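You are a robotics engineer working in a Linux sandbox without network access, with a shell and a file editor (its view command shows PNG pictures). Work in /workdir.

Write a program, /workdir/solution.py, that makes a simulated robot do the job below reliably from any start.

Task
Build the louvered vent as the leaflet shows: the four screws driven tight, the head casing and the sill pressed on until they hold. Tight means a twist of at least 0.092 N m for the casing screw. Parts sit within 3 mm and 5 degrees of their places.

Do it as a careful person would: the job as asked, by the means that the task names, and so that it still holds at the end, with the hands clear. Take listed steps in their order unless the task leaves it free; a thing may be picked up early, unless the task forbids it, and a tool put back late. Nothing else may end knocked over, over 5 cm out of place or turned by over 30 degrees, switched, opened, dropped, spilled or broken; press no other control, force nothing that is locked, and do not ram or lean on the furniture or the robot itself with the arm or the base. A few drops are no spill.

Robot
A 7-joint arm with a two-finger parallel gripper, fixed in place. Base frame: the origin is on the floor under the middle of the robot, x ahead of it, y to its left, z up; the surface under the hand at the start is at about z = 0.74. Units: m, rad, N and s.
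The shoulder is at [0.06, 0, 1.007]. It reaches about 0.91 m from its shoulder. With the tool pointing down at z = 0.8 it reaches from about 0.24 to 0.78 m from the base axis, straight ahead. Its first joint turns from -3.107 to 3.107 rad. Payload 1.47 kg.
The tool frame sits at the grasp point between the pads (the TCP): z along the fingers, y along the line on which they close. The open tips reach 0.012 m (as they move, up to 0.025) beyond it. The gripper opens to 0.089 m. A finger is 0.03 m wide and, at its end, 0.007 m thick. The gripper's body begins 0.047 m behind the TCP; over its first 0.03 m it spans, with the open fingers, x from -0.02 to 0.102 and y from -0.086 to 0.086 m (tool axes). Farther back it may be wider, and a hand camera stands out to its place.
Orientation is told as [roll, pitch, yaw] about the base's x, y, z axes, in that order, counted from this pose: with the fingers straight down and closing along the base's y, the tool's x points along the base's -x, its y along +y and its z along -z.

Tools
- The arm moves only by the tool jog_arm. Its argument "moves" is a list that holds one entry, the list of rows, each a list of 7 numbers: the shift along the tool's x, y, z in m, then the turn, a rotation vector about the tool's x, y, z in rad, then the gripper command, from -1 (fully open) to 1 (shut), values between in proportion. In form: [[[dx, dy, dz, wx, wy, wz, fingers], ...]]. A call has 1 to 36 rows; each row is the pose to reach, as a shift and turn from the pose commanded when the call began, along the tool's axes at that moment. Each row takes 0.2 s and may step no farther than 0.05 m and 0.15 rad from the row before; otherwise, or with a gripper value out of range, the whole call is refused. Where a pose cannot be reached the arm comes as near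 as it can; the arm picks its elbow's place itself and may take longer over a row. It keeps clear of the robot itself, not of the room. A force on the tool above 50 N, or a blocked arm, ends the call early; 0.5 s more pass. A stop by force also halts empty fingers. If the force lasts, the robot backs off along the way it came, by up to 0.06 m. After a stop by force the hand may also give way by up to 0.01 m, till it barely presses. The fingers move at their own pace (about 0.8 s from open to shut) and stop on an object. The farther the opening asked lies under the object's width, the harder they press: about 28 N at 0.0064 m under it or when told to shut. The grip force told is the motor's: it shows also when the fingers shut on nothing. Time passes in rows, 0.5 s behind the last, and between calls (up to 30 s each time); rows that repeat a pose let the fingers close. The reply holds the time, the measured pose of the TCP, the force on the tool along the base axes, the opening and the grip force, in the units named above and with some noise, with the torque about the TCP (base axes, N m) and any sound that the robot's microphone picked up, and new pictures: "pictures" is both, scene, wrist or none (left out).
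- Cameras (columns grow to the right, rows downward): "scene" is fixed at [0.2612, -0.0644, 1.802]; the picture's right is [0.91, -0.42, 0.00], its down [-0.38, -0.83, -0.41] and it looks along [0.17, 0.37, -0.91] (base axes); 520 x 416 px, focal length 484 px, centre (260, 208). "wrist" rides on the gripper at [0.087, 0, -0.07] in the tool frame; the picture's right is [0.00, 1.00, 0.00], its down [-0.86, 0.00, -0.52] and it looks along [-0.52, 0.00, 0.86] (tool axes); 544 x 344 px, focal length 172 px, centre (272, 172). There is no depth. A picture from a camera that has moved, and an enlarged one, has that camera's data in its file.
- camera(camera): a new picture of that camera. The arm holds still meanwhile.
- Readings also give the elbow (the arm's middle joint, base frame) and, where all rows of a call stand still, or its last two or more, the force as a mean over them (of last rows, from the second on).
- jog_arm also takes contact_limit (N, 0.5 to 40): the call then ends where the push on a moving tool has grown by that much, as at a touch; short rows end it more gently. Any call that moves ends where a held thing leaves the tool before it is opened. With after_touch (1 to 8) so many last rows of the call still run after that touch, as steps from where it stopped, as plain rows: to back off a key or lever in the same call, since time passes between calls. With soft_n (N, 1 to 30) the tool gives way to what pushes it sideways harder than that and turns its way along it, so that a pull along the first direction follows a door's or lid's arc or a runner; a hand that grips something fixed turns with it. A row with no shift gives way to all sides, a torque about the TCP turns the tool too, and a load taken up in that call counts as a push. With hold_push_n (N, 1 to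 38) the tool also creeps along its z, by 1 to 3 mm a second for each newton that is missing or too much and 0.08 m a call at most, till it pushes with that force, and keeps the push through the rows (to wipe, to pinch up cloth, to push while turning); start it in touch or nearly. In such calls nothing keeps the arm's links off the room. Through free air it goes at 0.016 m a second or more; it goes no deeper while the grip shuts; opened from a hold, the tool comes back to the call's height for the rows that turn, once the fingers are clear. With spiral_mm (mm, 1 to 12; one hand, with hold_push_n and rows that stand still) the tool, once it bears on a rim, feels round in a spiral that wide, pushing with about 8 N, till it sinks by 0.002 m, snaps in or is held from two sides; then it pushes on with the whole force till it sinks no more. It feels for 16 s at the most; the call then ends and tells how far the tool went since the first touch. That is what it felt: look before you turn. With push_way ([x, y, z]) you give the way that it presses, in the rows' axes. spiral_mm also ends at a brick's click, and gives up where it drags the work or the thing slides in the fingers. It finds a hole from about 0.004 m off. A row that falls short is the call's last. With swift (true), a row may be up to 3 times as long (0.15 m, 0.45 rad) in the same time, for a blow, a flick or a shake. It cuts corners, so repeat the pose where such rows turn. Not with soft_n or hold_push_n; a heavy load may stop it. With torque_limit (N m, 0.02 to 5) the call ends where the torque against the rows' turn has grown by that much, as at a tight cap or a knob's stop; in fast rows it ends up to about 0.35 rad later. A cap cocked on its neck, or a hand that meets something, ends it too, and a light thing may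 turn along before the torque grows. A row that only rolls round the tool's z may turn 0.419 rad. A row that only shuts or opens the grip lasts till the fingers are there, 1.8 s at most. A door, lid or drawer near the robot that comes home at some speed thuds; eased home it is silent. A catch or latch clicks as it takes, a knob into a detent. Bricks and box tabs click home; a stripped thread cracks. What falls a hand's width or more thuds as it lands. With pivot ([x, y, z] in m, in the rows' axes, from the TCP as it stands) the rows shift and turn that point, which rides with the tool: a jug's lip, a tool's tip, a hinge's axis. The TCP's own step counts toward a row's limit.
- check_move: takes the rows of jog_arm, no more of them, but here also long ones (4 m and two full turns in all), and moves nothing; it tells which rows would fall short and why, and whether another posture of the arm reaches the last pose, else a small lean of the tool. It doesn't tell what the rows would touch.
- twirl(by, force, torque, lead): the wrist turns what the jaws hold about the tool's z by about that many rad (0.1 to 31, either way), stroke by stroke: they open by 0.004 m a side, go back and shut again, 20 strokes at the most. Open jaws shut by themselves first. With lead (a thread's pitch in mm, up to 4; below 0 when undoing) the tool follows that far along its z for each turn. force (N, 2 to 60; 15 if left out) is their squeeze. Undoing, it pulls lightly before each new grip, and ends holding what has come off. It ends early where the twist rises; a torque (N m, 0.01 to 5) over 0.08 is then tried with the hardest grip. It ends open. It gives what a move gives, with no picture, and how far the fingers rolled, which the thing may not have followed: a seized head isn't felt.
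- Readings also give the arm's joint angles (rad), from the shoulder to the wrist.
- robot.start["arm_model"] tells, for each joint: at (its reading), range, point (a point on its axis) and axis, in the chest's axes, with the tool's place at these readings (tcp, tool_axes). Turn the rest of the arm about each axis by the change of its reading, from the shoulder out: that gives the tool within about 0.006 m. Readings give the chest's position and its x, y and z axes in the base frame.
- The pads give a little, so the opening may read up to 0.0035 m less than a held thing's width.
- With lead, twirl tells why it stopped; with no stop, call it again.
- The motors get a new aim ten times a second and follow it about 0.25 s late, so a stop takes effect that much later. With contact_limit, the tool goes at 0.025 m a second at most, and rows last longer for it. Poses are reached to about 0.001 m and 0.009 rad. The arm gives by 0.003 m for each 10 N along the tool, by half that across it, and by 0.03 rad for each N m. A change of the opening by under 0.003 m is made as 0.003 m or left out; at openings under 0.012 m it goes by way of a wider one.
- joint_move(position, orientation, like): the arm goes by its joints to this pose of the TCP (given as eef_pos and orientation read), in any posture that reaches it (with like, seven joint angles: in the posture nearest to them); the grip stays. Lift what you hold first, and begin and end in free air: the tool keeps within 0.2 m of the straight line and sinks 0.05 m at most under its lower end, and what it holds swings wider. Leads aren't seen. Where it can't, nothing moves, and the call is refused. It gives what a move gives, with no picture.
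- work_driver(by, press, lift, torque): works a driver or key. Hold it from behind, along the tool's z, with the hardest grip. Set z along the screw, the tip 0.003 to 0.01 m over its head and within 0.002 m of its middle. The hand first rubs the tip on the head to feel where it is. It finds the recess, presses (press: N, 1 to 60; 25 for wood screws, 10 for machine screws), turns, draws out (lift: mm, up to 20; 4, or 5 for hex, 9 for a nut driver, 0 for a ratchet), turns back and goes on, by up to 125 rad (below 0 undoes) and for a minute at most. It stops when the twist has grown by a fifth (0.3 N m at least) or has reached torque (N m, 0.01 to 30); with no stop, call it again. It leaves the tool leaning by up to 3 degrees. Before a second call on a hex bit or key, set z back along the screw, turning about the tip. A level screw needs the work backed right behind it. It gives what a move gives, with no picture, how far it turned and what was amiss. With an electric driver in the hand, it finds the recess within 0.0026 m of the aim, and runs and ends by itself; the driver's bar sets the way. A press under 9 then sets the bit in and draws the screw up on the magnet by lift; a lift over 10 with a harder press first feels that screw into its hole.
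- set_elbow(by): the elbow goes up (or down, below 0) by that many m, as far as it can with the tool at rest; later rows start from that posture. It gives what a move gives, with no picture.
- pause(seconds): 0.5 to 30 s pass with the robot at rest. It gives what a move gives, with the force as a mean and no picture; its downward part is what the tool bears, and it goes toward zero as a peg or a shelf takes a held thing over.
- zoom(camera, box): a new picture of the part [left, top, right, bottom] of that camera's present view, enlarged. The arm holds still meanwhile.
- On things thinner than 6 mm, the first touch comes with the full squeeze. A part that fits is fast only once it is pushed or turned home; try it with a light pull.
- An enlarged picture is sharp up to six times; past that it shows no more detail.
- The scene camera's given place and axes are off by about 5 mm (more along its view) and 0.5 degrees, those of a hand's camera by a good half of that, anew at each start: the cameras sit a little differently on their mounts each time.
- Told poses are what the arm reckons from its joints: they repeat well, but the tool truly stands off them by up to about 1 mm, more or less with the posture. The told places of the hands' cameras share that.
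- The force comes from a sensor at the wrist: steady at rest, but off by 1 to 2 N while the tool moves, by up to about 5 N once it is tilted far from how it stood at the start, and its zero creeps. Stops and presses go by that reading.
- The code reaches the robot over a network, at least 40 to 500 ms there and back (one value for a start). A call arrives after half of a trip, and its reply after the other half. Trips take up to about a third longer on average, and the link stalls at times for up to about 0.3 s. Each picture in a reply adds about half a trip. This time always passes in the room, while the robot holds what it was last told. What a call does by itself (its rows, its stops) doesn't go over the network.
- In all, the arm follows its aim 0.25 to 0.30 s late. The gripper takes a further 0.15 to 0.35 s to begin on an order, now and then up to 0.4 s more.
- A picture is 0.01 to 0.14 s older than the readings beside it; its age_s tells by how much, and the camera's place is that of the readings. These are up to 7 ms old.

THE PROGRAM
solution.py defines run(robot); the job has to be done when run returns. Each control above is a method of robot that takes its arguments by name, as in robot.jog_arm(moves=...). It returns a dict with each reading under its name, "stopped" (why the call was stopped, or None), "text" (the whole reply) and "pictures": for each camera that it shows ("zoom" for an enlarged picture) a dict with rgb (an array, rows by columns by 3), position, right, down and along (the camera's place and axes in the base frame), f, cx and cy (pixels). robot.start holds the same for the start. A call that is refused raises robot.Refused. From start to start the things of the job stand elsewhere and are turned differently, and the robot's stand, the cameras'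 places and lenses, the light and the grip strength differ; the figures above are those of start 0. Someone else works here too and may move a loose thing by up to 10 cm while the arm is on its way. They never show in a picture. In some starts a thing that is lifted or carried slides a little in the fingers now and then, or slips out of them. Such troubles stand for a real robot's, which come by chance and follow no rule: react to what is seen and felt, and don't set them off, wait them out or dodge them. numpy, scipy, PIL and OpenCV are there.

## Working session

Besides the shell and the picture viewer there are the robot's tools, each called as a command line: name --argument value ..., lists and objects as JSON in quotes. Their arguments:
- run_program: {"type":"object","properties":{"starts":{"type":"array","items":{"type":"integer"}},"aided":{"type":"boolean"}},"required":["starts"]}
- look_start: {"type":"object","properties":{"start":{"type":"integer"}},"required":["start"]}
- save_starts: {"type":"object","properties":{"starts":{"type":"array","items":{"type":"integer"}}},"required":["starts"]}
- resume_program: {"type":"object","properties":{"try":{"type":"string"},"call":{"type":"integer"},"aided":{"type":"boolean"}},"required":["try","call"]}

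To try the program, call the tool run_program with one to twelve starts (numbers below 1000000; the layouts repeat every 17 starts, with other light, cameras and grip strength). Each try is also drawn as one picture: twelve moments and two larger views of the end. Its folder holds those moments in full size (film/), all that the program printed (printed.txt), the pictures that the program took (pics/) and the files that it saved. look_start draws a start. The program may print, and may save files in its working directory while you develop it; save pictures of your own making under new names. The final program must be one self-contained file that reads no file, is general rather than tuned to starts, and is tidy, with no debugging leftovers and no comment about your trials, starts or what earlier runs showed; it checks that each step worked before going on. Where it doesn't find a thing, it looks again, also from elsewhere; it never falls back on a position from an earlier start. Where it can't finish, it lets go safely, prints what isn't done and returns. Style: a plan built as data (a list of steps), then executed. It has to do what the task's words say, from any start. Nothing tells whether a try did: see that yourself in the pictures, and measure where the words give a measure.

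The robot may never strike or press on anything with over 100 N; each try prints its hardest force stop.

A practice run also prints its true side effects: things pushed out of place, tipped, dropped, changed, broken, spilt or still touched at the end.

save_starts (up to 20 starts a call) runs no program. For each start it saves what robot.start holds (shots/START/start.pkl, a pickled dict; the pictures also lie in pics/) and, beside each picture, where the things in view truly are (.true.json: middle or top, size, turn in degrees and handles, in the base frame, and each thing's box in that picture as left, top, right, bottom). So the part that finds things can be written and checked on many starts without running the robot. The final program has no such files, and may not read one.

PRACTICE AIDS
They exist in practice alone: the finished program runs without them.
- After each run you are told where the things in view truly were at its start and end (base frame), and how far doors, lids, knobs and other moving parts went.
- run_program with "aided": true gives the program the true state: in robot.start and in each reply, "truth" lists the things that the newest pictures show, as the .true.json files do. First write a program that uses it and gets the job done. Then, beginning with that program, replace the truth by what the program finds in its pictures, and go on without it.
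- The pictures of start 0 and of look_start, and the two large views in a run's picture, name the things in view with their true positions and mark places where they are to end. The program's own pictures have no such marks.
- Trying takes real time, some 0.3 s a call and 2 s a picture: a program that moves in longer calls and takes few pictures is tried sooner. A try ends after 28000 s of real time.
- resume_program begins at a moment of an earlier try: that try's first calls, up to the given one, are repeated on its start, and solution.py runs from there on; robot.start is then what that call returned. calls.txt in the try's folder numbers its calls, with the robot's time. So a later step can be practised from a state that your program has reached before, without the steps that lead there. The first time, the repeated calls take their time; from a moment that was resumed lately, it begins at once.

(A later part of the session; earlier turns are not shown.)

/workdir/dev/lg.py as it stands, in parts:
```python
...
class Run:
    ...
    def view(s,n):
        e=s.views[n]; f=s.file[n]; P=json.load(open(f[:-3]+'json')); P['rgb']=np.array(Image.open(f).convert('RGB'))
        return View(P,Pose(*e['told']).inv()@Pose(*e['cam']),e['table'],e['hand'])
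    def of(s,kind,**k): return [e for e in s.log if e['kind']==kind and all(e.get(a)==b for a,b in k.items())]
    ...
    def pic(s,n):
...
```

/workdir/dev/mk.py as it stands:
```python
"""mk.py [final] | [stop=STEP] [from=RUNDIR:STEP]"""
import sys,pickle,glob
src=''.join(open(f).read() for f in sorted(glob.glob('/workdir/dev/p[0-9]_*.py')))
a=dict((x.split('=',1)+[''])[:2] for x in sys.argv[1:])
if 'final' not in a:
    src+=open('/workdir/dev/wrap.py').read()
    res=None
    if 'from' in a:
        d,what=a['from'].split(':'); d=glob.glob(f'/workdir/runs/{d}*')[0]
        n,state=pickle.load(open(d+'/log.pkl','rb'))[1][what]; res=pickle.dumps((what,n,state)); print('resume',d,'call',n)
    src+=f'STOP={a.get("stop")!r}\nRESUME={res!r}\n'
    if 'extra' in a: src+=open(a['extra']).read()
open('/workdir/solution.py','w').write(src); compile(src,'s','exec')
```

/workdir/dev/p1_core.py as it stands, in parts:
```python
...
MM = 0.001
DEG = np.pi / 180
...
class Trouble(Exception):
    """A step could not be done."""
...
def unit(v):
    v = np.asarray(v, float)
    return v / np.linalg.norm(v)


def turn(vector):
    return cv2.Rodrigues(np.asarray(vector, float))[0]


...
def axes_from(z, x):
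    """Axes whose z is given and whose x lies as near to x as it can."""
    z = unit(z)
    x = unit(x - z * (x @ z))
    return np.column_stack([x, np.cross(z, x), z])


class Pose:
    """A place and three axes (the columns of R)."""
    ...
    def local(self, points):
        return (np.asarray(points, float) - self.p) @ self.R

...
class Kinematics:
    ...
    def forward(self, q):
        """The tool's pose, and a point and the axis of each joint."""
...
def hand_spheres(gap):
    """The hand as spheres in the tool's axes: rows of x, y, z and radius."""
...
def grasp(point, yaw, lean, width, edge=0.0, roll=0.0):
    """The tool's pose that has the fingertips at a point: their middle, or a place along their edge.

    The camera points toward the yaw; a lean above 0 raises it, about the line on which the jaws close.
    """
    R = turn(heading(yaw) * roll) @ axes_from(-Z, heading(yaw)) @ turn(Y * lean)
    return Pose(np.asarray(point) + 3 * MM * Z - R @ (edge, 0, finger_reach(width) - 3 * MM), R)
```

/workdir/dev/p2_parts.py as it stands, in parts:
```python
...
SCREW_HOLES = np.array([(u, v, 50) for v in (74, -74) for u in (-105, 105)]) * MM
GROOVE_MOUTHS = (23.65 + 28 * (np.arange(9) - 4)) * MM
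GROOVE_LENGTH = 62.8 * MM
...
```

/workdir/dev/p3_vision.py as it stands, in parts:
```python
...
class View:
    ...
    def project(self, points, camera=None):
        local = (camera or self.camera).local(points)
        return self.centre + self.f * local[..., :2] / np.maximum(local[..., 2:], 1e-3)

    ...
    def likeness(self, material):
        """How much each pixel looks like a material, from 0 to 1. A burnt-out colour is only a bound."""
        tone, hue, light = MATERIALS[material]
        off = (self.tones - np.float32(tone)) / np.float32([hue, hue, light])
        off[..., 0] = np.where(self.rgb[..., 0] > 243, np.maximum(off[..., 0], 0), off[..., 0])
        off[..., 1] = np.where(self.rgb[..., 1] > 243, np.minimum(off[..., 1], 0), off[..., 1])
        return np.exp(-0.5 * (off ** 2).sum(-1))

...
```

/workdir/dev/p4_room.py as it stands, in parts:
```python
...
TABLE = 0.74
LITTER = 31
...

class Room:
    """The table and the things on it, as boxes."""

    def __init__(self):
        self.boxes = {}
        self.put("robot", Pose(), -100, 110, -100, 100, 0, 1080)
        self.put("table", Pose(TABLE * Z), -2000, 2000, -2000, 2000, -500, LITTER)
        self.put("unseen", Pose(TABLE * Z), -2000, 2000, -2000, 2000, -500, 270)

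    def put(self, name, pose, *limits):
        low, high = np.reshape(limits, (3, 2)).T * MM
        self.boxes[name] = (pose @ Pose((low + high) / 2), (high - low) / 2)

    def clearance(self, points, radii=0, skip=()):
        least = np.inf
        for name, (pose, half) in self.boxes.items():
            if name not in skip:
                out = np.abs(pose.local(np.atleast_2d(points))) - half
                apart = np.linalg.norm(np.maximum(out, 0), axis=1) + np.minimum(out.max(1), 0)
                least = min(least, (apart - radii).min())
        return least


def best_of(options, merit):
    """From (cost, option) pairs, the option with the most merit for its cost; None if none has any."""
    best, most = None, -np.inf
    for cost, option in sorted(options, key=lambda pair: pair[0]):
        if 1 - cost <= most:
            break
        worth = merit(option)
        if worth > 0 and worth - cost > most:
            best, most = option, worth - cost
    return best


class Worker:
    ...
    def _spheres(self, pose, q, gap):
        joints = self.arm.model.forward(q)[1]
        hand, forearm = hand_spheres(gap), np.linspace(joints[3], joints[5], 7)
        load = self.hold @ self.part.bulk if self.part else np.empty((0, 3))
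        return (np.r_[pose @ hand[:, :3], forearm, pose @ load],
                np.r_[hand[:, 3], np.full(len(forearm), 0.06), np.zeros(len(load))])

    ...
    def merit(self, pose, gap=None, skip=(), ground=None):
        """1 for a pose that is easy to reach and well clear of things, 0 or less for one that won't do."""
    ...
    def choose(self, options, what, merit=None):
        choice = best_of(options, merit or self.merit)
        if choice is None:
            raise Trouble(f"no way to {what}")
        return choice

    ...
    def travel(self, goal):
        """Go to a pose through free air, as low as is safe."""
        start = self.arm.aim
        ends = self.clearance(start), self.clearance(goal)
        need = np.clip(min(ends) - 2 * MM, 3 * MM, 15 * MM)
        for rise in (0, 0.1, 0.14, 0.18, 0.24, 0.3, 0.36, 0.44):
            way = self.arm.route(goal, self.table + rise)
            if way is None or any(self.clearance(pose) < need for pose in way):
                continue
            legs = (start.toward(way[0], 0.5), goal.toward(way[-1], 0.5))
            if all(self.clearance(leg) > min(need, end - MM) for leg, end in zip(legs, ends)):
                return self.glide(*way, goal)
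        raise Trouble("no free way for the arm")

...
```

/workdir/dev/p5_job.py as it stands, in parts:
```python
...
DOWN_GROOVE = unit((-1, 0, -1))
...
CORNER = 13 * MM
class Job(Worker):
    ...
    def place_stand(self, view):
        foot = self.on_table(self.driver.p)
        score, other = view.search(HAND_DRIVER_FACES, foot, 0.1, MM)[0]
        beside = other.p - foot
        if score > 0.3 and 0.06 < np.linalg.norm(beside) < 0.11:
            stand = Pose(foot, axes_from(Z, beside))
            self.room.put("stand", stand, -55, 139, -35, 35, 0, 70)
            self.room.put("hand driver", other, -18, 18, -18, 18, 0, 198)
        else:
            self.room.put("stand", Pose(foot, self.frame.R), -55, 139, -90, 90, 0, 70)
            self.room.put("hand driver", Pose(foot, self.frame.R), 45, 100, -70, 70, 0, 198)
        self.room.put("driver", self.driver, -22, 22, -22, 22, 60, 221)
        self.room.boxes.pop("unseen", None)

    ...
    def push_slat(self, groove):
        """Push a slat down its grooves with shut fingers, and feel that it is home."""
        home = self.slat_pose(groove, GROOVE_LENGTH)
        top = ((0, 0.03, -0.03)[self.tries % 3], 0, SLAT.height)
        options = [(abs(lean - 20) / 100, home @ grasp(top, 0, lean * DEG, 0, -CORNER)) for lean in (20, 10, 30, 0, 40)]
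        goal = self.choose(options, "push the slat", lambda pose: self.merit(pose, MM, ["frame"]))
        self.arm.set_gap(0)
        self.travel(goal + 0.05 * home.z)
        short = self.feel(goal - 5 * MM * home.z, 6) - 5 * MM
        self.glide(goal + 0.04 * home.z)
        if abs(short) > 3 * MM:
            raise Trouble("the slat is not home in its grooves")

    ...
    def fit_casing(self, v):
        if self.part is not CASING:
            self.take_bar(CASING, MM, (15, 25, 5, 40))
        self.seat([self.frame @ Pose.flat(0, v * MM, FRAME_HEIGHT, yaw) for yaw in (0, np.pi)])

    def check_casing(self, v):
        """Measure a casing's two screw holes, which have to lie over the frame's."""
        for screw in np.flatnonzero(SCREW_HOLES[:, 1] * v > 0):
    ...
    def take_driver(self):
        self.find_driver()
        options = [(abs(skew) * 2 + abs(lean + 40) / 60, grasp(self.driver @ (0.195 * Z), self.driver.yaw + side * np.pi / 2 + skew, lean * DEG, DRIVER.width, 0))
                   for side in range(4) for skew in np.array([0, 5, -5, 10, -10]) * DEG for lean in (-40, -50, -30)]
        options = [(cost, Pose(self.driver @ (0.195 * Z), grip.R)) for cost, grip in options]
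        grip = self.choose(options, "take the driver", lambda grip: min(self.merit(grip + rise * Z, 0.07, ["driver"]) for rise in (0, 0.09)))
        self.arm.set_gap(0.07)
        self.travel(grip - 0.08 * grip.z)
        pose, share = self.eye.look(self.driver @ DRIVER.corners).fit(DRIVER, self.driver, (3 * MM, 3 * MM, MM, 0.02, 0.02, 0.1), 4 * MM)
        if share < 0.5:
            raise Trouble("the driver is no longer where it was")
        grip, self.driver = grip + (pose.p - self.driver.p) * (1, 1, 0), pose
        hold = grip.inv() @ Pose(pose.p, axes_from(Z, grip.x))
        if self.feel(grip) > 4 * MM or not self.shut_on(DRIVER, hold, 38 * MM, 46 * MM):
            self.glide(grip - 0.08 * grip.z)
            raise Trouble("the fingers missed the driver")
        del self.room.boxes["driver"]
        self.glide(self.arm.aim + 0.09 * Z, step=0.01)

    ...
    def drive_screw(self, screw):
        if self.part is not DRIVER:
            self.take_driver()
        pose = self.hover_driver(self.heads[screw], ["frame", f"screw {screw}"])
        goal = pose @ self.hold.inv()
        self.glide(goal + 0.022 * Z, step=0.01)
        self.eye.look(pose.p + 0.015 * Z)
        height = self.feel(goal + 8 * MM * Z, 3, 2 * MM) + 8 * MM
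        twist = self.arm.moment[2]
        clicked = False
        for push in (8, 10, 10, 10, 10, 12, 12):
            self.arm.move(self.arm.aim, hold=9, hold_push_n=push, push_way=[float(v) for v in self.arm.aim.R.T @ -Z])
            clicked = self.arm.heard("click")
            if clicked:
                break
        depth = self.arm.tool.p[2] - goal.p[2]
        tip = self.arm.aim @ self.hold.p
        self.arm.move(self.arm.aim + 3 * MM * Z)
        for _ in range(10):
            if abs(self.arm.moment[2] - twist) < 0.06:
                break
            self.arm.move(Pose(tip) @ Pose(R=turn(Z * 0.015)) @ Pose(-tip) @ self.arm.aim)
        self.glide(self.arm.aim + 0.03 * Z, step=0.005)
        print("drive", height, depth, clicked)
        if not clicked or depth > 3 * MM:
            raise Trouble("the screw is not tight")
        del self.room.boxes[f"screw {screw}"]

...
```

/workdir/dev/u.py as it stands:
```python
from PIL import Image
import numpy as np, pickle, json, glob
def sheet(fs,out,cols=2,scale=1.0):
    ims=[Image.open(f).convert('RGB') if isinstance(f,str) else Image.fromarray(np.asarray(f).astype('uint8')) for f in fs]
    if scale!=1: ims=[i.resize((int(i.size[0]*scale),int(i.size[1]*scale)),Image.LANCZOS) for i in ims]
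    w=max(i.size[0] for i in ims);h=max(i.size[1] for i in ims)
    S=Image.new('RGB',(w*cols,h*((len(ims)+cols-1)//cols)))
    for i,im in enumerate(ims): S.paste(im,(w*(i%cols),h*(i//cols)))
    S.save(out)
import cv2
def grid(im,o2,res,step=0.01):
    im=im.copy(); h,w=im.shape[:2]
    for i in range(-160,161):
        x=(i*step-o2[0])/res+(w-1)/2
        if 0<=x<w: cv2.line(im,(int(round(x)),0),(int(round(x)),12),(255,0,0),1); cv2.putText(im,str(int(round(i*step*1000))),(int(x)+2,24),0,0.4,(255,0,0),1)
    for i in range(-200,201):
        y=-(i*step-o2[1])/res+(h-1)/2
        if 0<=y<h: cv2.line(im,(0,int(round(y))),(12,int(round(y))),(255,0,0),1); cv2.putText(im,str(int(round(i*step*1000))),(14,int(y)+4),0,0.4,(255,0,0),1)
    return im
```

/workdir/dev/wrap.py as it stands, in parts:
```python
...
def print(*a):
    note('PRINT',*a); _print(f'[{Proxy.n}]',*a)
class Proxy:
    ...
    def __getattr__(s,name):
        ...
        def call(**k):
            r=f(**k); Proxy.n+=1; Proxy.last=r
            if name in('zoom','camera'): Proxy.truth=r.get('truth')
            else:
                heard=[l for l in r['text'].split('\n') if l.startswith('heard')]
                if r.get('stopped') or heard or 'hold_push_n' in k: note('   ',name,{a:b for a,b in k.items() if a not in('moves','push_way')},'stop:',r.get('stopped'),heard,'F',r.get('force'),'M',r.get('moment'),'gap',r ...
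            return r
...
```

View /workdir/runs/025_start0/film.png

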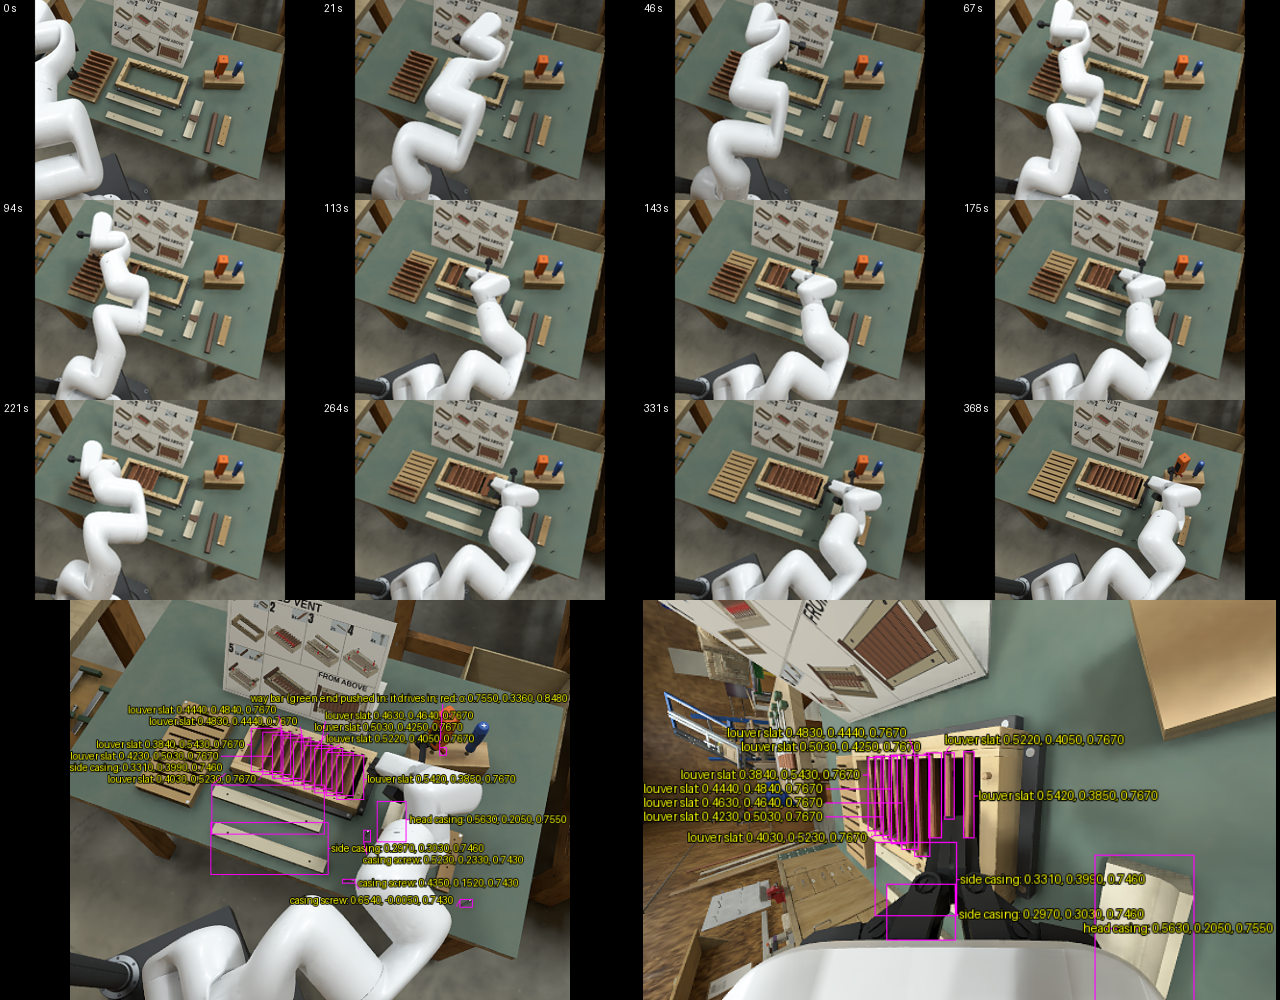

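```bash
cd /workdir && python3 - <<'E'
p='dev/p5_job.py'; s=open(p).read()
s=s.replace('''        options = [(abs(lean - 20) / 100, home @ grasp(top, 0, lean * DEG, 0, -CORNER)) for lean in (20, 10, 30, 0, 40)]
        goal = self.choose(options, "push the slat", lambda pose: self.merit(pose, MM, ["frame"]))
''','''        options = [(abs(lean - 20) / 100, home @ grasp(top, 0, lean * DEG, 0, -CORNER, -23 * DEG))
                   for lean in (20, 10, 30, 0, 40)]
        goal = self.choose(options, "push the slat",
                           lambda pose: min(self.merit(pose + out * home.z, MM, ["frame"]) for out in (0, 0.05)))
''')
open(p,'w').write(s)
p='dev/p4_room.py'; s=open(p).read()
s=s.replace('''        joints = self.arm.model.forward(q)[1]
        hand, forearm = hand_spheres(gap), np.linspace(joints[3], joints[5], 7)
''','''        """The hand, the held part, and the forearm wherever the arm may choose to put its elbow."""
        _, shoulder, _, elbow, _, wrist, _ = self.arm.model.forward(q)[1]
        elbows = [wrist + turn(unit(wrist - shoulder) * swing) @ (elbow - wrist) for swing in (-0.7, 0, 0.7)]
        hand, forearm = hand_spheres(gap), np.vstack([np.linspace(wrist, end, 7)[:5] for end in elbows])
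''')
s=s.replace('''        need = np.clip(min(ends) - 2 * MM, 3 * MM, 15 * MM)
''','''        if ends[1] < 0:
            raise Trouble("there is no room for the hand")
        need = np.clip(min(ends) - 2 * MM, 3 * MM, 15 * MM)
''')
open(p,'w').write(s)
p='dev/wrap.py'; s=open(p).read()
s=s.replace("'stop:',r.get('stopped'),heard","'stop:',(r.get('stopped') or '').replace('the force on the tool changed by as much as was asked; the commanded pose now lies on the row\\'s line, as far along as the tool got','touch'),heard")
open(p,'w').write(s)
E
cat > /tmp/t.py <<'E'
__name__='x'; exec(open('/workdir/dev/lg.py').read())
R=axes_from(-DOWN_GROOVE,Y)
print(R@grasp((0,0,0),0,20*DEG,0,0,-23*DEG).z*100)
E
python3 /tmp/t.py; python3 dev/mk.py "from=025_:push slat 9 home"
```

```text
[-35.2  34.2 -87.1]
resume /workdir/runs/025_start0 call 179
```

resume_program --try "runs/025_start0" --call 179 --aided true

```text
start 0: the program ran to its end; ended at 420 s after 59 calls; force stops 0; side effects: none; picture: runs/026_start0/film.png
truly, at the start (base frame, m): louver slat middle [0.126, 0.55, 0.774], turned 45.0 degrees; louver slat middle [0.146, 0.57, 0.774], turned 45.0 degrees; louver slat middle [0.166, 0.59, 0.774], turned 45.0 degrees; louver slat middle [0.185, 0.609, 0.774], turned 45.0 degrees; louver slat middle [0.205, 0.629, 0.774], turned 45.0 degrees; louver slat middle [0.225, 0.649, 0.774], turned 45.0 degrees; louver slat middle [0.245, 0.669, 0.774], turned 45.0 degrees; louver slat middle [0.265, 0.689, 0.774], turned 45.0 degrees; louver slat middle [0.284, 0.708, 0.774], turned 45.0 degrees; side casing middle [0.297, 0.303, 0.746], turned -45.0 degrees; side casing middle [0.331, 0.399, 0.746], turned 135.0 degrees; head casing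 middle [0.563, 0.205, 0.755], turned -46.0 degrees; dark sill middle [0.608, 0.11, 0.753], turned 138.0 degrees; casing screw middle [0.435, 0.152, 0.743], turned -135.0 degrees; casing screw middle [0.523, 0.233, 0.743], turned 155.0 degrees; casing screw middle [0.654, -0.005, 0.743], turned -93.0 degrees
truly, at the end (base frame, m): louver slat middle [0.542, 0.385, 0.767], turned -45.0 degrees; louver slat middle [0.522, 0.404, 0.767], turned -45.0 degrees; louver slat middle [0.503, 0.425, 0.767], turned -45.0 degrees; louver slat middle [0.482, 0.444, 0.767], turned -45.0 degrees; louver slat middle [0.462, 0.463, 0.767], turned -45.0 degrees; louver slat middle [0.444, 0.484, 0.767], turned -45.0 degrees; louver slat middle [0.423, 0.503, 0.767], turned -45.0 degrees; louver slat middle [0.403, 0.523, 0.767], turned -45.0 degrees; louver slat middle [0.384, 0.543, 0.767], turned -45.0 degrees; side casing middle [0.516, 0.516, 0.796], turned 135.0 degrees; side casing middle [0.331, 0.399, 0.746], turned 135.0 degrees; head casing middle [0.563, 0.205, 0.755], turned -46.0 degrees; dark sill middle [0.608, 0.11, 0.753], turned 138.0 degrees; casing screw middle [0.435, 0.152, 0.743], turned -135.0 degrees; casing screw middle [0.523, 0.233, 0.743], turned 155.0 degrees; casing screw middle [0.654, -0.005, 0.743], turned -93.0 degrees
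[189] far side casing: no way to take the side casing
[218] near side casing: no way to take the side casing
[224] near side casing: no way to take the side casing
[231] near side casing: no way to take the side casing
[237] near side casing: no way to take the side casing
[238] Not done: near side casing, check the near side casing, stand screw 1, stand screw 2, stand screw 3, stand screw 4, drive screw 1, drive screw 2, drive screw 3, drive screw 4, put the driver back, set the sill on, press the sill, set the head casing on, press the head casing, stand clear
```

```bash
cd /workdir && cat runs/026_start0/log.txt | cut -c1-180 | head -150
```

```text
[179] == push slat 9 home t None
[182]     jog_arm {'contact_limit': 6} stop: stopped in row 2: touch [] F [0.9, 0.1, -0.3] M [0.01, 0.06, 0.04] gap 0.0 z 0.8121
[182]    feel short 5.6 tcp [143.7   5.7  73. ] q [ 0.1  0.6  0.5  1.8  0.4  0.5 -0.5]
[183] == far side casing t 339.5
[185]    search cream [('0.83', -47, -139), ('0.82', -6, -230)]
[187]    search cream [('0.83', -47, -139), ('0.70', -81, -140), ('0.68', -13, -139)]
[188]    fit side casing share 0.66 at [ -47.8 -139.1    0. ] d [ 0.8 -0.3  0. ] [ 0.  0. -0.]
[189] PRINT far side casing: no way to take the side casing
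[192]    search cream [('0.84', -47, -139), ('0.81', -2, -230), ('0.71', -81, -140)]
[193]    fit side casing share 0.92 at [  -4.  -230.5    0. ] d [2.1 0.2 0. ] [0.  0.  0.1]
[197]    fit side casing share 1.00 at [  -3.2 -230.6    0. ] d [-0.8  0.1  0. ] [0. 0. 0.]
[199]    feel short 0.2 tcp [ -18.  -230.4   25.2] q [ 0.3  0.2  0.6  2.5 -0.2  0.4 -1.2]
[200]    shut side casing True 32.0 tool z [  -0.   -0. -100.]
[204]    fit side casing share 0.87 at [-1.1 74.5 84.2] d [-1.2  0.3 -1.1] [ 0.   0.8 -0. ]
[206]    feel short 2.2 tcp [14.6 74.5 75.4] q [ 0.8  0.9  0.1  1.1 -0.1  1.1  1.7]
[208] == check the far side casing t 381.3
[210]    hole [-105.8   74.1   63. ]
[212]    hole [104.1  73.7  63. ]
[212] == near side casing t 390.1
[214]    search cream [('0.82', -47, -139), ('0.69', -83, -137)]
[216]    search cream [('0.81', -47, -139), ('0.69', -81, -140), ('0.67', -13, -139)]
[217]    fit side casing share 0.58 at [ -47.5 -139.1    0. ] d [ 0.5 -0.3  0. ] [ 0.  0. -0.]
[218] PRINT near side casing: no way to take the side casing
[221]    search cream [('0.83', -47, -139), ('0.70', -81, -140), ('0.69', -13, -139)]
[222]    fit side casing share 0.00 at [ -80.9 -139.2    0. ] d [-0.  -0.3  0. ] [ 0.  0. -0.]
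[223]    fit side casing share 1.00 at [ -47.2 -139.1    0. ] d [ 0.2 -0.2  0. ] [ 0.  0. -0.]
[224] PRINT near side casing: no way to take the side casing
[227]    search cream [('0.82', -47, -139), ('0.68', -81, -140)]
[229]    search cream [('0.83', -47, -139), ('0.70', -81, -140), ('0.69', -13, -139)]
[230]    fit side casing share 0.56 at [ -47.4 -139.     0. ] d [ 0.5 -0.3  0. ] [ 0.  0. -0.]
[231] PRINT near side casing: no way to take the side casing
[234]    search cream [('0.82', -47, -139), ('0.69', -81, -140), ('0.67', -13, -139)]
[235]    fit side casing share 0.02 at [ -78.6 -140.1    0. ] d [-2.3  0.6  0. ] [ 0.   0.  -0.1]
[236]    fit side casing share 0.71 at [ -47.5 -139.2    0. ] d [ 0.5 -0.2  0. ] [0. 0. 0.]
[237] PRINT near side casing: no way to take the side casing
[238] PRINT Not done: near side casing, check the near side casing, stand screw 1, stand screw 2, stand screw 3, stand screw 4, drive screw 1, drive screw 2, drive screw 3, drive s
```

```bash
cd /workdir && python3 - <<'E'
import re
p='dev/p4_room.py'; s=open(p).read()
a=s.index('class Room:'); b=s.index('def best_of')
s=s[:a]+'''class Room:
    """The table and the things on it, as boxes: x, y and z limits (mm) in the axes of a pose."""

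    def __init__(self):
        self.things = {}
        self.put("robot", Pose(), (-100, 110, -100, 100, 0, 1080))
        self.put("table", Pose(TABLE * Z), (-2000, 2000, -2000, 2000, -500, LITTER))
        self.put("unseen", Pose(TABLE * Z), (-2000, 2000, -2000, 2000, -500, 270))

    def put(self, name, pose, *boxes):
        low, high = np.reshape(boxes, (-1, 1, 3, 2)).transpose(3, 0, 1, 2) * MM
        self.things[name] = (pose, (low + high) / 2, (high - low) / 2)

    def drop(self, name):
        self.things.pop(name, None)

    def clearance(self, points, radii=0, skip=()):
        """The least room between some spheres and the things, bar those whose names begin as in skip."""
        least = np.inf
        for name, (pose, middles, halves) in self.things.items():
            if not name.startswith(tuple(skip)):
                out = np.abs(pose.local(points) - middles) - halves
                apart = np.linalg.norm(np.maximum(out, 0), axis=-1) + np.minimum(out.max(-1), 0)
                least = min(least, (apart - radii).min())
        return least


'''+s[b:]
open(p,'w').write(s)
p='dev/p5_job.py'; s=open(p).read()
s=re.sub(r'(self\.room\.put\(.*?), (-?\d+, -?\d+, -?\d+, -?\d+, -?\d+, -?\d+)\)',r'\1, (\2))',s)
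s=s.replace('''self.room.put("frame", self.frame, (-165, 165, -90, 90, 0, 63))''','''self.room.put("frame", self.frame, (-165, 165, -82, 82, 0, 50),
                      *((u - 3, u + 3, v - 3, v + 3, 50, 58) for u, v in PEGS))''')
s=s.replace('self.room.boxes.pop("unseen", None)','self.room.drop("unseen")').replace('del self.room.boxes["driver"]','self.room.drop("driver")').replace('del self.room.boxes[f"screw {screw}"]','self.room.drop(f"screw {screw}")')
s=s.replace('''for yaw in (0, np.pi)])

    def check_casing''','''for yaw in (0, np.pi)])
        self.room.put(f"frame's casing {v}", self.frame, (-144, 144, v - 16, v + 16, 50, 63))

    def check_casing''')
open(p,'w').write(s)
p='dev/p2_parts.py'; s=open(p).read()
s=s.replace('GROOVE_MOUTHS =','PEGS = [(u, side * v) for u, v in ((-156, 30), (-50, 74), (50, 74), (156, 45)) for side in (1, -1)]\nGROOVE_MOUTHS =')
open(p,'w').write(s)
E
grep -n "room.put" dev/p5_job.py | cut -c1-170
cat > dev/x_room.py <<'E'
def _fix(job):
    if 'boxes' in job.room.__dict__:
        old=job.room.__dict__.pop('boxes'); job.room.things={k:(p,np.zeros((1,1,3)),h.reshape(1,1,3)) for k,(p,h) in old.items()}
        job.room.put("frame", job.frame, (-165, 165, -82, 82, 0, 50), *((u - 3, u + 3, v - 3, v + 3, 50, 58) for u, v in PEGS))
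        job.room.put("frame's casing 74", job.frame, (-144, 144, 58, 90, 50, 63))
_c2=carry_out
def carry_out(job,step): _fix(job); return _c2(job,step)
E
python3 dev/mk.py "from=026_:near side casing" extra=dev/x_room.py
```

```text
57:        self.room.put("frame", self.frame, (-165, 165, -82, 82, 0, 50),
59:        self.room.put("leaflet", self.frame @ Pose((0, 98 * MM, 0), turn(-26.8 * DEG * X)), (-400, 190, 0, 60, 0, 300))
60:        self.room.put("leaflet's foot", self.frame, (-400, 190, 98, 500, 0, 10))
87:            self.room.put("stand", stand, (-55, 139, -35, 35, 0, 70))
88:            self.room.put("hand driver", other, (-18, 18, -18, 18, 0, 198))
90:            self.room.put("stand", Pose(foot, self.frame.R), (-55, 139, -90, 90, 0, 70))
91:            self.room.put("hand driver", Pose(foot, self.frame.R), (45, 100, -70, 70, 0, 198))
92:        self.room.put("driver", self.driver, (-22, 22, -22, 22, 60, 221))
119:                self.room.put("rack", pose, (-80, 80, -135, 135, 0, 64))
271:        self.room.put(f"frame's casing {v}", self.frame, (-144, 144, v - 16, v + 16, 50, 63))
378:        self.room.put(f"screw {screw}", Pose(hole), (-5, 5, -5, 5, 0, 16))
452:        self.room.put("driver", self.driver, (-22, 22, -22, 22, 60, 221))
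460:        self.room.put("sill", self.frame, (-168, -144, -98, 98, 50, 78))
466:        self.room.put("head casing", self.frame, (144, 185, -98, 98, 50, 81))
resume /workdir/runs/026_start0 call 212
```

resume_program --try "runs/026_start0" --call 212 --aided true

```text
start 0: the program ran to its end; ended at 917 s after 468 calls; force stops 0; side effects: none; picture: runs/027_start0/film.png
truly, at the start (base frame, m): louver slat middle [0.126, 0.55, 0.774], turned 45.0 degrees; louver slat middle [0.146, 0.57, 0.774], turned 45.0 degrees; louver slat middle [0.166, 0.59, 0.774], turned 45.0 degrees; louver slat middle [0.185, 0.609, 0.774], turned 45.0 degrees; louver slat middle [0.205, 0.629, 0.774], turned 45.0 degrees; louver slat middle [0.225, 0.649, 0.774], turned 45.0 degrees; louver slat middle [0.245, 0.669, 0.774], turned 45.0 degrees; louver slat middle [0.265, 0.689, 0.774], turned 45.0 degrees; louver slat middle [0.284, 0.708, 0.774], turned 45.0 degrees; side casing middle [0.297, 0.303, 0.746], turned -45.0 degrees; side casing middle [0.331, 0.399, 0.746], turned 135.0 degrees; head casing middle [0.563, 0.205, 0.755], turned -46.0 degrees; dark sill middle [0.608, 0.11, 0.753], turned 138.0 degrees; casing screw middle [0.435, 0.152, 0.743], turned -135.0 degrees; casing screw middle [0.523, 0.233, 0.743], turned 155.0 degrees; casing screw middle [0.654, -0.005, 0.743], turned -93.0 degrees
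truly, at the end (base frame, m): louver slat middle [0.542, 0.385, 0.767], turned -45.0 degrees; louver slat middle [0.522, 0.404, 0.767], turned -45.0 degrees; louver slat middle [0.503, 0.425, 0.767], turned -45.0 degrees; louver slat middle [0.482, 0.444, 0.767], turned -45.0 degrees; louver slat middle [0.462, 0.463, 0.767], turned -45.0 degrees; louver slat middle [0.444, 0.484, 0.767], turned -45.0 degrees; louver slat middle [0.423, 0.503, 0.767], turned -45.0 degrees; louver slat middle [0.403, 0.523, 0.767], turned -45.0 degrees; louver slat middle [0.384, 0.543, 0.767], turned -45.0 degrees; side casing middle [0.516, 0.516, 0.796], turned 135.0 degrees; side casing middle [0.41, 0.411, 0.796], turned -45.0 degrees; head casing middle [0.563, 0.205, 0.755], turned -46.0 degrees; dark sill middle [0.608, 0.11, 0.753], turned 138.0 degrees; casing screw middle [0.435, 0.152, 0.743], turned -135.0 degrees; casing screw middle [0.523, 0.233, 0.743], turned 155.0 degrees; casing screw middle [0.654, -0.005, 0.743], turned -93.0 degrees
[346] stand screw 1: no screw was found
[459] stand screw 1: no screw was found
[577] stand screw 1: no screw was found
[679] stand screw 1: no screw was found
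[680] Not done: stand screw 1, stand screw 2, stand screw 3, stand screw 4, drive screw 1, drive screw 2, drive screw 3, drive screw 4, put the driver back, set the sill on, press the sill, set the head casing on, press the head casing, stand clear
```

```bash
cd /workdir && cat runs/027_start0/log.txt | cut -c1-170 | head -170
```

```text
[212] == near side casing t None
[214]    search cream [('0.84', -47, -139), ('0.70', -81, -140)]
[216]    search cream [('0.81', -47, -139), ('0.69', -81, -140), ('0.67', -13, -139)]
[217]    fit side casing share 0.59 at [ -47.6 -138.8    0. ] d [ 0.6 -0.6  0. ] [0. 0. 0.]
[221]    fit side casing share 1.00 at [ -47.9 -137.9    0. ] d [ 0.4 -0.8  0. ] [ 0.  0. -0.]
[223]    feel short -0.2 tcp [ -23.  -137.7   24.8] q [ 0.4  0.4  0.5  2.2 -0.4  0.6  2. ]
[224]    shut side casing True 32.0 tool z [   0.   -0. -100.]
[228]    fit side casing share 0.98 at [ -0.7 -74.1  83.2] d [-0.6 -0.5 -2.1] [-0.  0.  0.]
[230]     jog_arm {'contact_limit': 4} stop: stopped in row 7: touch [] F [0.2, -0.3, 0.8] M [-0.04, -0.07, 0.04] gap 0.032 z 0.8149
[230]    feel short 3.0 tcp [-24.1 -73.8  75.8] q [ 0.1  0.7  1.   1.9 -0.7  0.9 -1. ]
[232] == check the near side casing t 426.3
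[234]    hole [-105.7  -74.6   63. ]
[236]    hole [104.2 -73.4  63. ]
[236] == stand screw 1 t 433.8
[238]    search thin steel [('0.52', 205, -107), ('0.51', 212, -233), ('0.45', 190, -241), ('0.44', 205, -129)]
[239]    search thin steel [('0.53', 205, -106), ('0.44', 205, -128), ('0.22', 236, -9), ('0.22', 271, -8)]
[240]    search thin steel [('0.50', 475, -186), ('0.45', 459, -202), ('0.21', 267, -209), ('0.20', 245, -207)]
[241]    search thin steel [('0.22', 423, -39), ('0.19', 336, -45), ('0.19', 358, -43), ('0.18', 485, 32)]
[243]    search thin steel [('0.50', 205, -107), ('0.44', 205, -129), ('0.34', 211, -235)]
[244]    fit screw share 0.29 at [ 206.5 -105.7    0. ] d [-1.   1.5  0. ] [ 0.   0.  -6.1]
[245]    fit screw share 0.26 at [ 206.5 -130.6    0. ] d [-1.3 -1.4  0. ] [0.  0.  4.9]
[246]    fit screw share 0.32 at [ 211.8 -235.7    0. ] d [-0.2  0.5  0. ] [ 0.  0. -1.]
[248]    search thin steel [('0.51', 211, -234), ('0.44', 206, -106), ('0.42', 190, -241)]
[249]    fit screw share 0.29 at [ 211.1 -235.9    0. ] d [1.  1.8 0. ] [ 0.   0.  -8.1]
[250]    fit screw share 0.37 at [ 188.9 -244.3    0. ] d [-2.1 -2.6  0. ] [0.  0.  8.2]
[251]    fit screw share 0.34 at [ 207.  -106.5    0. ] d [0.6 1.4 0. ] [ 0.   0.  -7.1]
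[253]    search thin steel [('0.45', 211, -234), ('0.39', 189, -242), ('0.23', 272, -208)]
[254]    fit screw share 0.30 at [ 211.3 -236.     0. ] d [0.8 1.9 0. ] [ 0.   0.  -7.8]
[255]    fit screw share 0.39 at [ 189.1 -244.5    0. ] d [-1.2 -2.5  0. ] [0.  0.  8.7]
[257]    search thin steel [('0.52', 205, -107), ('0.49', 211, -235), ('0.45', 205, -131)]
[258]    fit screw share 0.36 at [ 206.7 -107.     0. ] d [0.3 1.7 0. ] [ 0.   0.  -1.6]
[259]    fit screw share 0.31 at [ 203.8 -130.9    0. ] d [-0.1  1.3  0. ] [ 0.   0.  -1.7]
[260]    fit screw share 0.28 at [ 212.4 -236.     0. ] d [-1.1  1.9  0. ] [ 0.   0.  -8.1]
[262]    search thin steel [('0.47', 475, -186), ('0.41', 459, -202), ('0.23', 390, -185)]
[263]    fit screw share 0.37 at [ 472.5 -182.6    0. ] d [-0.4 -3.9  0. ] [ 0.   0.  12.8]
[264]    fit screw share 0.39 at [ 460.  -203.8    0. ] d [-0.4 -2.2  0. ] [ 0.   0.  10.1]
[266]    search thin steel [('0.47', 476, -185), ('0.41', 458, -201), ('0.22', 391, -184)]
[267]    fit screw share 0.41 at [ 475.3 -185.1    0. ] d [ 0.4 -0.1  0. ] [0.  0.  3.1]
[268]    fit screw share 0.39 at [ 460.  -203.8    0. ] d [-0.4 -3.1  0. ] [0. 0. 9.]
[270]    search thin steel [('0.36', 205, -106), ('0.34', 203, -129), ('0.21', 355, -48), ('0.21', 333, -50)]
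[271]    search thin steel [('0.32', 149, 95), ('0.30', 126, 97), ('0.22', 270, 184), ('0.20', 112, 148)]
[272]    search thin steel [('0.46', 485, 31), ('0.40', 497, 51), ('0.20', 354, -48), ('0.20', 418, -45)]
[273]    search thin steel [('0.45', 485, 31), ('0.41', 496, 51), ('0.18', 439, 148), ('0.18', 420, 199)]
[275]    search thin steel [('0.53', 205, -107), ('0.46', 205, -130), ('0.31', 211, -235)]
[276]    fit screw share 0.19 at [ 204.2 -105.4    0. ] d [-2.  -0.5  0. ] [ 0.   0.  -0.2]
[277]    fit screw share 0.44 at [ 207.8 -130.7    0. ] d [-0.6 -3.1  0. ] [0.  0.  8.1]
[278]    fit screw share 0.44 at [ 211.8 -235.6    0. ] d [-0.4  1.1  0. ] [ 0.   0.  -0.2]
[280]    search thin steel [('0.51', 205, -107), ('0.51', 212, -234), ('0.44', 188, -242)]
[281]    fit screw share 0.30 at [ 203.6 -105.2    0. ] d [-1.5 -1.7  0. ] [0. 0. 6.]
[282]    fit screw share 0.33 at [ 211.7 -234.8    0. ] d [0.3 0.8 0. ] [0.  0.  0.1]
[283]    fit screw share 0.35 at [ 188.3 -243.8    0. ] d [-0.7 -1.8  0. ] [0.  0.  4.9]
[285]    search thin steel [('0.40', 16, 94), ('0.39', 89, 94), ('0.39', 38, 94)]
[286]    fit screw share 0.26 at [14.6 93.5  0. ] d [1.8 0.5 0. ] [0. 0. 2.]
[287]    fit screw share 0.24 at [87.7 95.   0. ] d [ 1.5 -1.2  0. ] [0.  0.  2.6]
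[288]    fit screw share 0.17 at [35.5 93.3  0. ] d [2.  0.9 0. ] [0.  0.  1.6]
[290]    search thin steel [('0.40', 89, 94), ('0.40', 57, 93), ('0.39', 26, 93)]
[291]    fit screw share 0.14 at [87.6 94.9  0. ] d [ 1.6 -1.2  0. ] [0.  0.  2.3]
[292]    fit screw share 0.12 at [53.8 93.2  0. ] d [2.9 0.4 0. ] [0.  0.  1.9]
[293]    fit screw share 0.18 at [29.7 93.3  0. ] d [ 4.1 -0.4  0. ] [ 0.  0. -5.]
[295]    search thin steel [('0.47', 485, 31), ('0.41', 497, 50), ('0.21', 500, -79)]
[296]    fit screw share 0.33 at [486.8  30.9   0. ] d [ 0.8 -1.1  0. ] [0.  0.  6.1]
[297]    fit screw share 0.38 at [496.2  52.9   0. ] d [-1.9 -2.5  0. ] [0.  0.  3.8]
[299]    search thin steel [('0.45', 484, 31), ('0.40', 497, 51), ('0.21', 377, 32)]
[300]    fit screw share 0.41 at [485.9  30.4   0. ] d [ 0.6 -1.8  0. ] [0.  0.  9.4]
[301]    fit screw share 0.36 at [498.5  50.9   0. ] d [-0.3  1.2  0. ] [ 0.   0.  -4.3]
[303]    search thin steel [('0.25', -365, -259), ('0.21', -348, -244), ('0.19', -375, -207), ('0.18', -352, -206)]
[304]    search thin steel [('0.24', -372, 77), ('0.19', -376, 56), ('0.17', -351, 77), ('0.17', -455, 133)]
[305]    search thin steel [('0.26', -111, -94), ('0.25', -133, -93), ('0.23', -225, -207), ('0.22', -184, -128)]
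[306]    search thin steel [('0.26', -183, -126), ('0.24', -199, -143), ('0.20', -221, 78), ('0.19', -175, -71)]
[308]    search thin steel [('0.20', -233, -266), ('0.19', -255, -257), ('0.18', -415, -281)]
[310]    search thin steel [('0.23', -301, 175), ('0.23', -370, 68), ('0.22', -303, 153)]
[312]    search thin steel [('0.37', -178, -71), ('0.37', -155, -92), ('0.37', -178, -48)]
[313]    fit screw share 0.38 at [-180.   -71.3    0. ] d [-0.5  1.9  0. ] [ 0.   0.  -7.5]
[314]    fit screw share 0.40 at [-156.5  -91.7    0. ] d [-1.1 -0.   0. ] [0.  0.  4.8]
[315]    fit screw share 0.45 at [-177.7  -47.8    0. ] d [-0.2  0.5  0. ] [0.  0.  3.1]
[317]    search thin steel [('0.37', -61, -94), ('0.36', -95, -94), ('0.36', -39, -93)]
[318]    fit screw share 0.18 at [-58.1 -94.8   0. ] d [ 2.5 -0.6  0. ] [0.  0.  2.3]
[319]    fit screw share 0.20 at [-94.4 -94.7   0. ] d [ 0.9 -1.1  0. ] [0.  0.  2.4]
[320]    fit screw share 0.23 at [-39.6 -92.8   0. ] d [ 0.9 -0.6  0. ] [ 0.   0.  -5.5]
[322]    search thin steel [('0.24', -53, -92), ('0.24', -73, -92), ('0.21', -154, -94)]
[324]    search thin steel [('0.17', -99, -278), ('0.17', -82, -124), ('0.17', -126, -128), ('0.17', -104, -126)]
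[325]    search thin steel [('0.17', -110, -219), ('0.17', -132, -222), ('0.17', -82, -216), ('0.16', -184, -65)]
[326]    search thin steel [('0.51', 213, -235), ('0.44', 191, -242), ('0.18', 231, -205), ('0.17', 76, -129)]
[327]    search thin steel [('0.55', 207, -107), ('0.48', 205, -130), ('0.18', 138, -92), ('0.18', 160, -91)]
[329]    search thin steel [('0.51', 212, -234), ('0.43', 190, -242), ('0.42', 206, -106)]
[330]    fit screw share 0.28 at [ 212.5 -235.3    0. ] d [-0.2  1.6  0. ] [ 0.   0.  -6.5]
[331]    fit screw share 0.37 at [ 188.9 -244.1    0. ] d [-1.6 -2.   0. ] [0.  0.  7.7]
[332]    fit screw share 0.33 at [ 207.2 -106.6    0. ] d [0.6 1.2 0. ] [ 0.   0.  -6.8]
[334]    search thin steel [('0.51', 211, -235), ('0.43', 190, -242), ('0.24', 272, -207)]
[335]    fit screw share 0.39 at [ 211.6 -235.9    0. ] d [-0.1  1.4  0. ] [ 0.   0.  -6.2]
[336]    fit screw share 0.30 at [ 188.7 -244.4    0. ] d [-1.9 -2.2  0. ] [0.  0.  7.8]
[338]    search thin steel [('0.53', 206, -107), ('0.46', 205, -129), ('0.36', 211, -235)]
[339]    fit screw share 0.19 at [ 204.9 -104.9    0. ] d [-2.2 -0.7  0. ] [ 0.   0.  -1.9]
[340]    fit screw share 0.39 at [ 206.8 -130.5    0. ] d [-1.4 -1.8  0. ] [0.  0.  5.3]
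[341]    fit screw share 0.30 at [ 212.3 -235.7    0. ] d [-0.8  0.9  0. ] [ 0.   0.  -2.9]
[343]    search thin steel [('0.52', 206, -107), ('0.50', 211, -235), ('0.44', 205, -129)]
[344]    fit screw share 0.36 at [ 203.7 -106.7    0. ] d [-0.4 -1.9  0. ] [0.  0.  1.9]
[345]    fit screw share 0.33 at [ 206. -131.    0.] d [-1.9 -1.   0. ] [0.  0.  2.1]
[346]    fit screw share 0.35 at [ 209.  -232.8    0. ] d [ 1.5 -2.8  0. ] [ 0.   0.  12.5]
[346] PRINT stand screw 1: no screw was found
[349]    search thin steel [('0.56', 205, -107), ('0.50', 211, -234), ('0.47', 205, -129), ('0.45', 190, -241)]
[350]    search thin steel [('0.50', 205, -107), ('0.43', 205, -128), ('0.22', 236, -9), ('0.22', 271, -8)]
[351]    search thin steel [('0.53', 476, -186), ('0.47', 459, -203), ('0.20', 267, -209), ('0.20', 245, -207)]
[352]    search thin steel [('0.23', 423, -39), ('0.20', 358, -43), ('0.20', 336, -45), ('0.19', 486, 31)]
[354]    search thin steel [('0.51', 205, -107), ('0.45', 205, -129), ('0.33', 211, -235)]
[355]    fit screw share 0.24 at [ 204.6 -105.9    0. ] d [-0.7 -0.4  0. ] [ 0.   0.  -0.8]
[356]    fit screw share 0.39 at [ 206.2 -131.3    0. ] d [-2.  -1.1  0. ] [0. 0. 2.]
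[357]    fit screw share 0.39 at [ 212.3 -235.4    0. ] d [-0.8  0.3  0. ] [0.  0.  3.6]
[359]    search thin steel [('0.52', 211, -234), ('0.46', 189, -242), ('0.39', 206, -106)]
[360]    fit screw share 0.22 at [ 212.2 -235.2    0. ] d [-0.4  1.5  0. ] [ 0.   0.  -7.4]
[361]    fit screw share 0.27 at [ 190.2 -244.     0. ] d [ 0.1 -2.3  0. ] [0. 0. 9.]
[362]    fit screw share 0.24 at [ 207. -105.    0.] d [-0.9  1.3  0. ] [ 0.   0.  -6.5]
[364]    search thin steel [('0.52', 205, -107), ('0.51', 211, -235), ('0.44', 205, -131)]
[365]    fit screw share 0.39 at [ 203.4 -107.     0. ] d [ 0.4 -1.6  0. ] [0.  0.  7.1]
[366]    fit screw share 0.43 at [ 206.5 -130.9    0. ] d [-0.1 -1.4  0. ] [0.  0.  3.5]
[367]    fit screw share 0.34 at [ 209.4 -232.7    0. ] d [ 0.4 -2.2  0. ] [0.  0.  8.4]
[369]    search thin steel [('0.49', 213, -234), ('0.43', 191, -242), ('0.23', 272, -208)]
[370]    fit screw share 0.30 at [ 211.7 -235.7    0. ] d [1.6 1.3 0. ] [ 0.   0.  -7.6]
[371]    fit screw share 0.38 at [ 188.9 -244.2    0. ] d [-2.6 -1.6  0. ] [0.  0.  7.4]
[373]    search thin steel [('0.47', 474, -185), ('0.41', 458, -201), ('0.22', 390, -185)]
[374]    fit screw share 0.14 at [ 474.2 -182.7    0. ] d [-1.6 -1.4  0. ] [0.  0.  5.1]
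[375]    fit screw share 0.36 at [ 459.2 -203.9    0. ] d [-1.  -2.7  0. ] [0. 0. 9.]
[377]    search thin steel [('0.49', 475, -186), ('0.43', 458, -201), ('0.22', 391, -184)]
[378]    fit screw share 0.41 at [ 475.3 -185.3    0. ] d [-0.4  0.1  0. ] [0.  0.  3.1]
[379]    fit screw share 0.39 at [ 457.3 -202.1    0. ] d [-1.1 -0.1  0. ] [0. 0. 2.]
[381]    search thin steel [('0.38', 205, -106), ('0.35', 203, -130), ('0.20', 271, -14), ('0.20', 203, -25)]
[382]    search thin steel [('0.34', 149, 95), ('0.31', 127, 96), ('0.21', 268, 189), ('0.20', 112, 148)]
[383]    search thin steel [('0.43', 485, 31), ('0.40', 497, 51), ('0.20', 418, -45), ('0.19', 391, -39)]
[384]    search thin steel [('0.47', 486, 30), ('0.42', 497, 50), ('0.18', 439, 148), ('0.17', 413, 222)]
[386]    search thin steel [('0.51', 205, -107), ('0.44', 205, -130), ('0.34', 212, -235)]
[387]    fit screw share 0.29 at [ 204. -106.    0.] d [-0.7 -1.3  0. ] [ 0.   0.  -0.2]
[388]    fit screw share 0.30 at [ 206.3 -131.1    0. ] d [-1.  -1.5  0. ] [0.  0.  2.4]
[389]    fit screw share 0.22 at [ 212.6 -235.2    0. ] d [-0.9  0.   0. ] [0.  0.  4.3]
[391]    search thin steel [('0.53', 205, -107), ('0.50', 212, -234), ('0.44', 205, -129)]
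[392]    fit screw share 0.19 at [ 204.6 -105.2    0. ] d [-1.5 -0.8  0. ] [ 0.   0.  -0.7]
[393]    fit screw share 0.43 at [ 206.2 -130.7    0. ] d [-1.4 -0.7  0. ] [0.  0.  2.1]
[394]    fit screw share 0.35 at [ 209.  -232.5    0. ] d [ 2.  -2.4  0. ] [0.  0.  9.4]
[396]    search thin steel [('0.40', 84, 94), ('0.40', 6, 94), ('0.39', 32, 94)]
[397]    fit screw share 0.19 at [81.  93.3  0. ] d [2.5 0.5 0. ] [0.  0.  1.6]
[398]    fit screw share 0.21 at [ 2.4 93.8  0. ] d [4.  0.3 0. ] [0.  0.  1.9]
[399]    fit screw share 0.14 at [27.9 93.3  0. ] d [4. 1. 0.] [ 0.   0.  -1.3]
[401]    search thin steel [('0.40', -16, 94), ('0.40', 9, 94), ('0.40', 44, 93)]
[402]    fit screw share 0.26 at [-20.5  93.5   0. ] d [4.3 0.5 0. ] [0.  0.  1.3]
[403]    fit screw share 0.25 at [ 7.1 93.5  0. ] d [2.1 0.6 0. ] [0. 0. 2.]
[404]    fit screw share 0.23 at [40.1 93.2  0. ] d [3.8 0.4 0. ] [0.  0.  1.6]
[406]    search thin steel [('0.49', 484, 31), ('0.43', 497, 50), ('0.22', 499, -79)]
[407]    fit screw share 0.35 at [483.5  31.5   0. ] d [0.3 0.8 0. ] [0.  0.  1.5]
[408]    fit screw share 0.38 at [496.2  53.    0. ] d [-2.  -2.6  0. ] [0.  0.  3.7]
[410]    search thin steel [('0.46', 484, 31), ('0.41', 496, 51), ('0.20', 378, 30)]
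[411]    fit screw share 0.44 at [483.6  31.3   0. ] d [0.2 0.6 0. ] [0.  0.  2.5]
[412]    fit screw share 0.38 at [498.5  50.8   0. ] d [-0.7  2.5  0. ] [ 0.   0.  -8.1]
[414]    search thin steel [('0.24', -364, -260), ('0.21', -350, -246), ('0.19', -376, -206), ('0.18', -353, -207)]
[415]    search thin steel [('0.25', -375, 75), ('0.19', -376, 55), ('0.19', -353, 78), ('0.17', -458, 130)]
[416]    search thin steel [('0.26', -129, -94), ('0.26', -109, -94), ('0.23', -221, -205), ('0.21', -185, -127)]
[417]    search thin steel [('0.30', -183, -126), ('0.27', -200, -143), ('0.20', -222, 78), ('0.20', -212, 151)]
[419]    search thin steel [('0.23', -301, 175), ('0.23', -373, 65), ('0.22', -301, 151)]
[421]    search thin steel [('0.36', -87, -94), ('0.36', -108, -94), ('0.36', -51, -94)]
[422]    fit screw share 0.16 at [-105.9  -94.6    0. ] d [ 2.1 -0.9  0. ] [0.  0.  1.7]
[423]    fit screw share 0.14 at [-85.5 -94.6   0. ] d [ 1.2 -1.1  0. ] [0.  0.  2.1]
[424]    fit screw share 0.18 at [-48.6 -94.6   0. ] d [ 2.1 -0.5  0. ] [0.  0.  1.7]
[426]    search thin steel [('0.39', -178, -71), ('0.38', -155, -92), ('0.38', -178, -47)]
[427]    fit screw share 0.39 at [-179.8  -71.2    0. ] d [-0.4  1.8  0. ] [ 0.   0.  -7.2]
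[428]    fit screw share 0.40 at [-156.1  -91.2    0. ] d [-0.9  0.5  0. ] [0.  0.  4.3]
[429]    fit screw share 0.39 at [-179.5  -47.6    0. ] d [ 1.1 -1.2  0. ] [0.  0.  4.9]
[431]    search thin steel [('0.24', -69, -92), ('0.22', -48, -92), ('0.21', -232, -204)]
[433]    search thin steel [('0.27', -201, -279), ('0.26', -178, -279), ('0.21', -232, -204)]
[434]    fit screw share 0.05 at [-200.5 -276.8    0. ] d [0.5 2.3 0. ] [ 0.   0.  -7.8]
[435]    fit screw share 0.19 at [-177.6 -276.8    0. ] d [-0.4 -2.3  0. ] [0.  0.  5.4]
[437]    search thin steel [('0.17', -90, -125), ('0.17', -125, -128), ('0.17', -70, -122), ('0.17', -248, -278)]
[438]    search thin steel [('0.17', -111, -219), ('0.17', -91, -217), ('0.17', -132, -222), ('0.17', -158, -92)]
```

```bash
cd /workdir && cat > /tmp/t.py <<'E'
__name__='x'; exec(open('/workdir/dev/lg.py').read())
r=Run('027_'); ims=[]
for n in (244,249,263,296):
    v=r.view(n); e=[e for e in r.of('fit') if e['n']==n][0]; c=np.int32(v.project(Pose(*e['out'])@(0.012*X)))
    cr=lambda im:cv2.resize(im[max(0,c[1]-65):c[1]+65,c[0]-65:c[0]+65],None,fx=2.5,fy=2.5,interpolation=cv2.INTER_CUBIC)
    g=lambda m:np.dstack([np.uint8(255*v.likeness(m))]*3)
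    ims+=[cr(v.rgb),cr(r.pic(n)),cr(g('steel')),cr(g('table'))]
sheet(ims,'pics/a.png',4)
E
python3 /tmp/t.py
```

```text
(no output)
```

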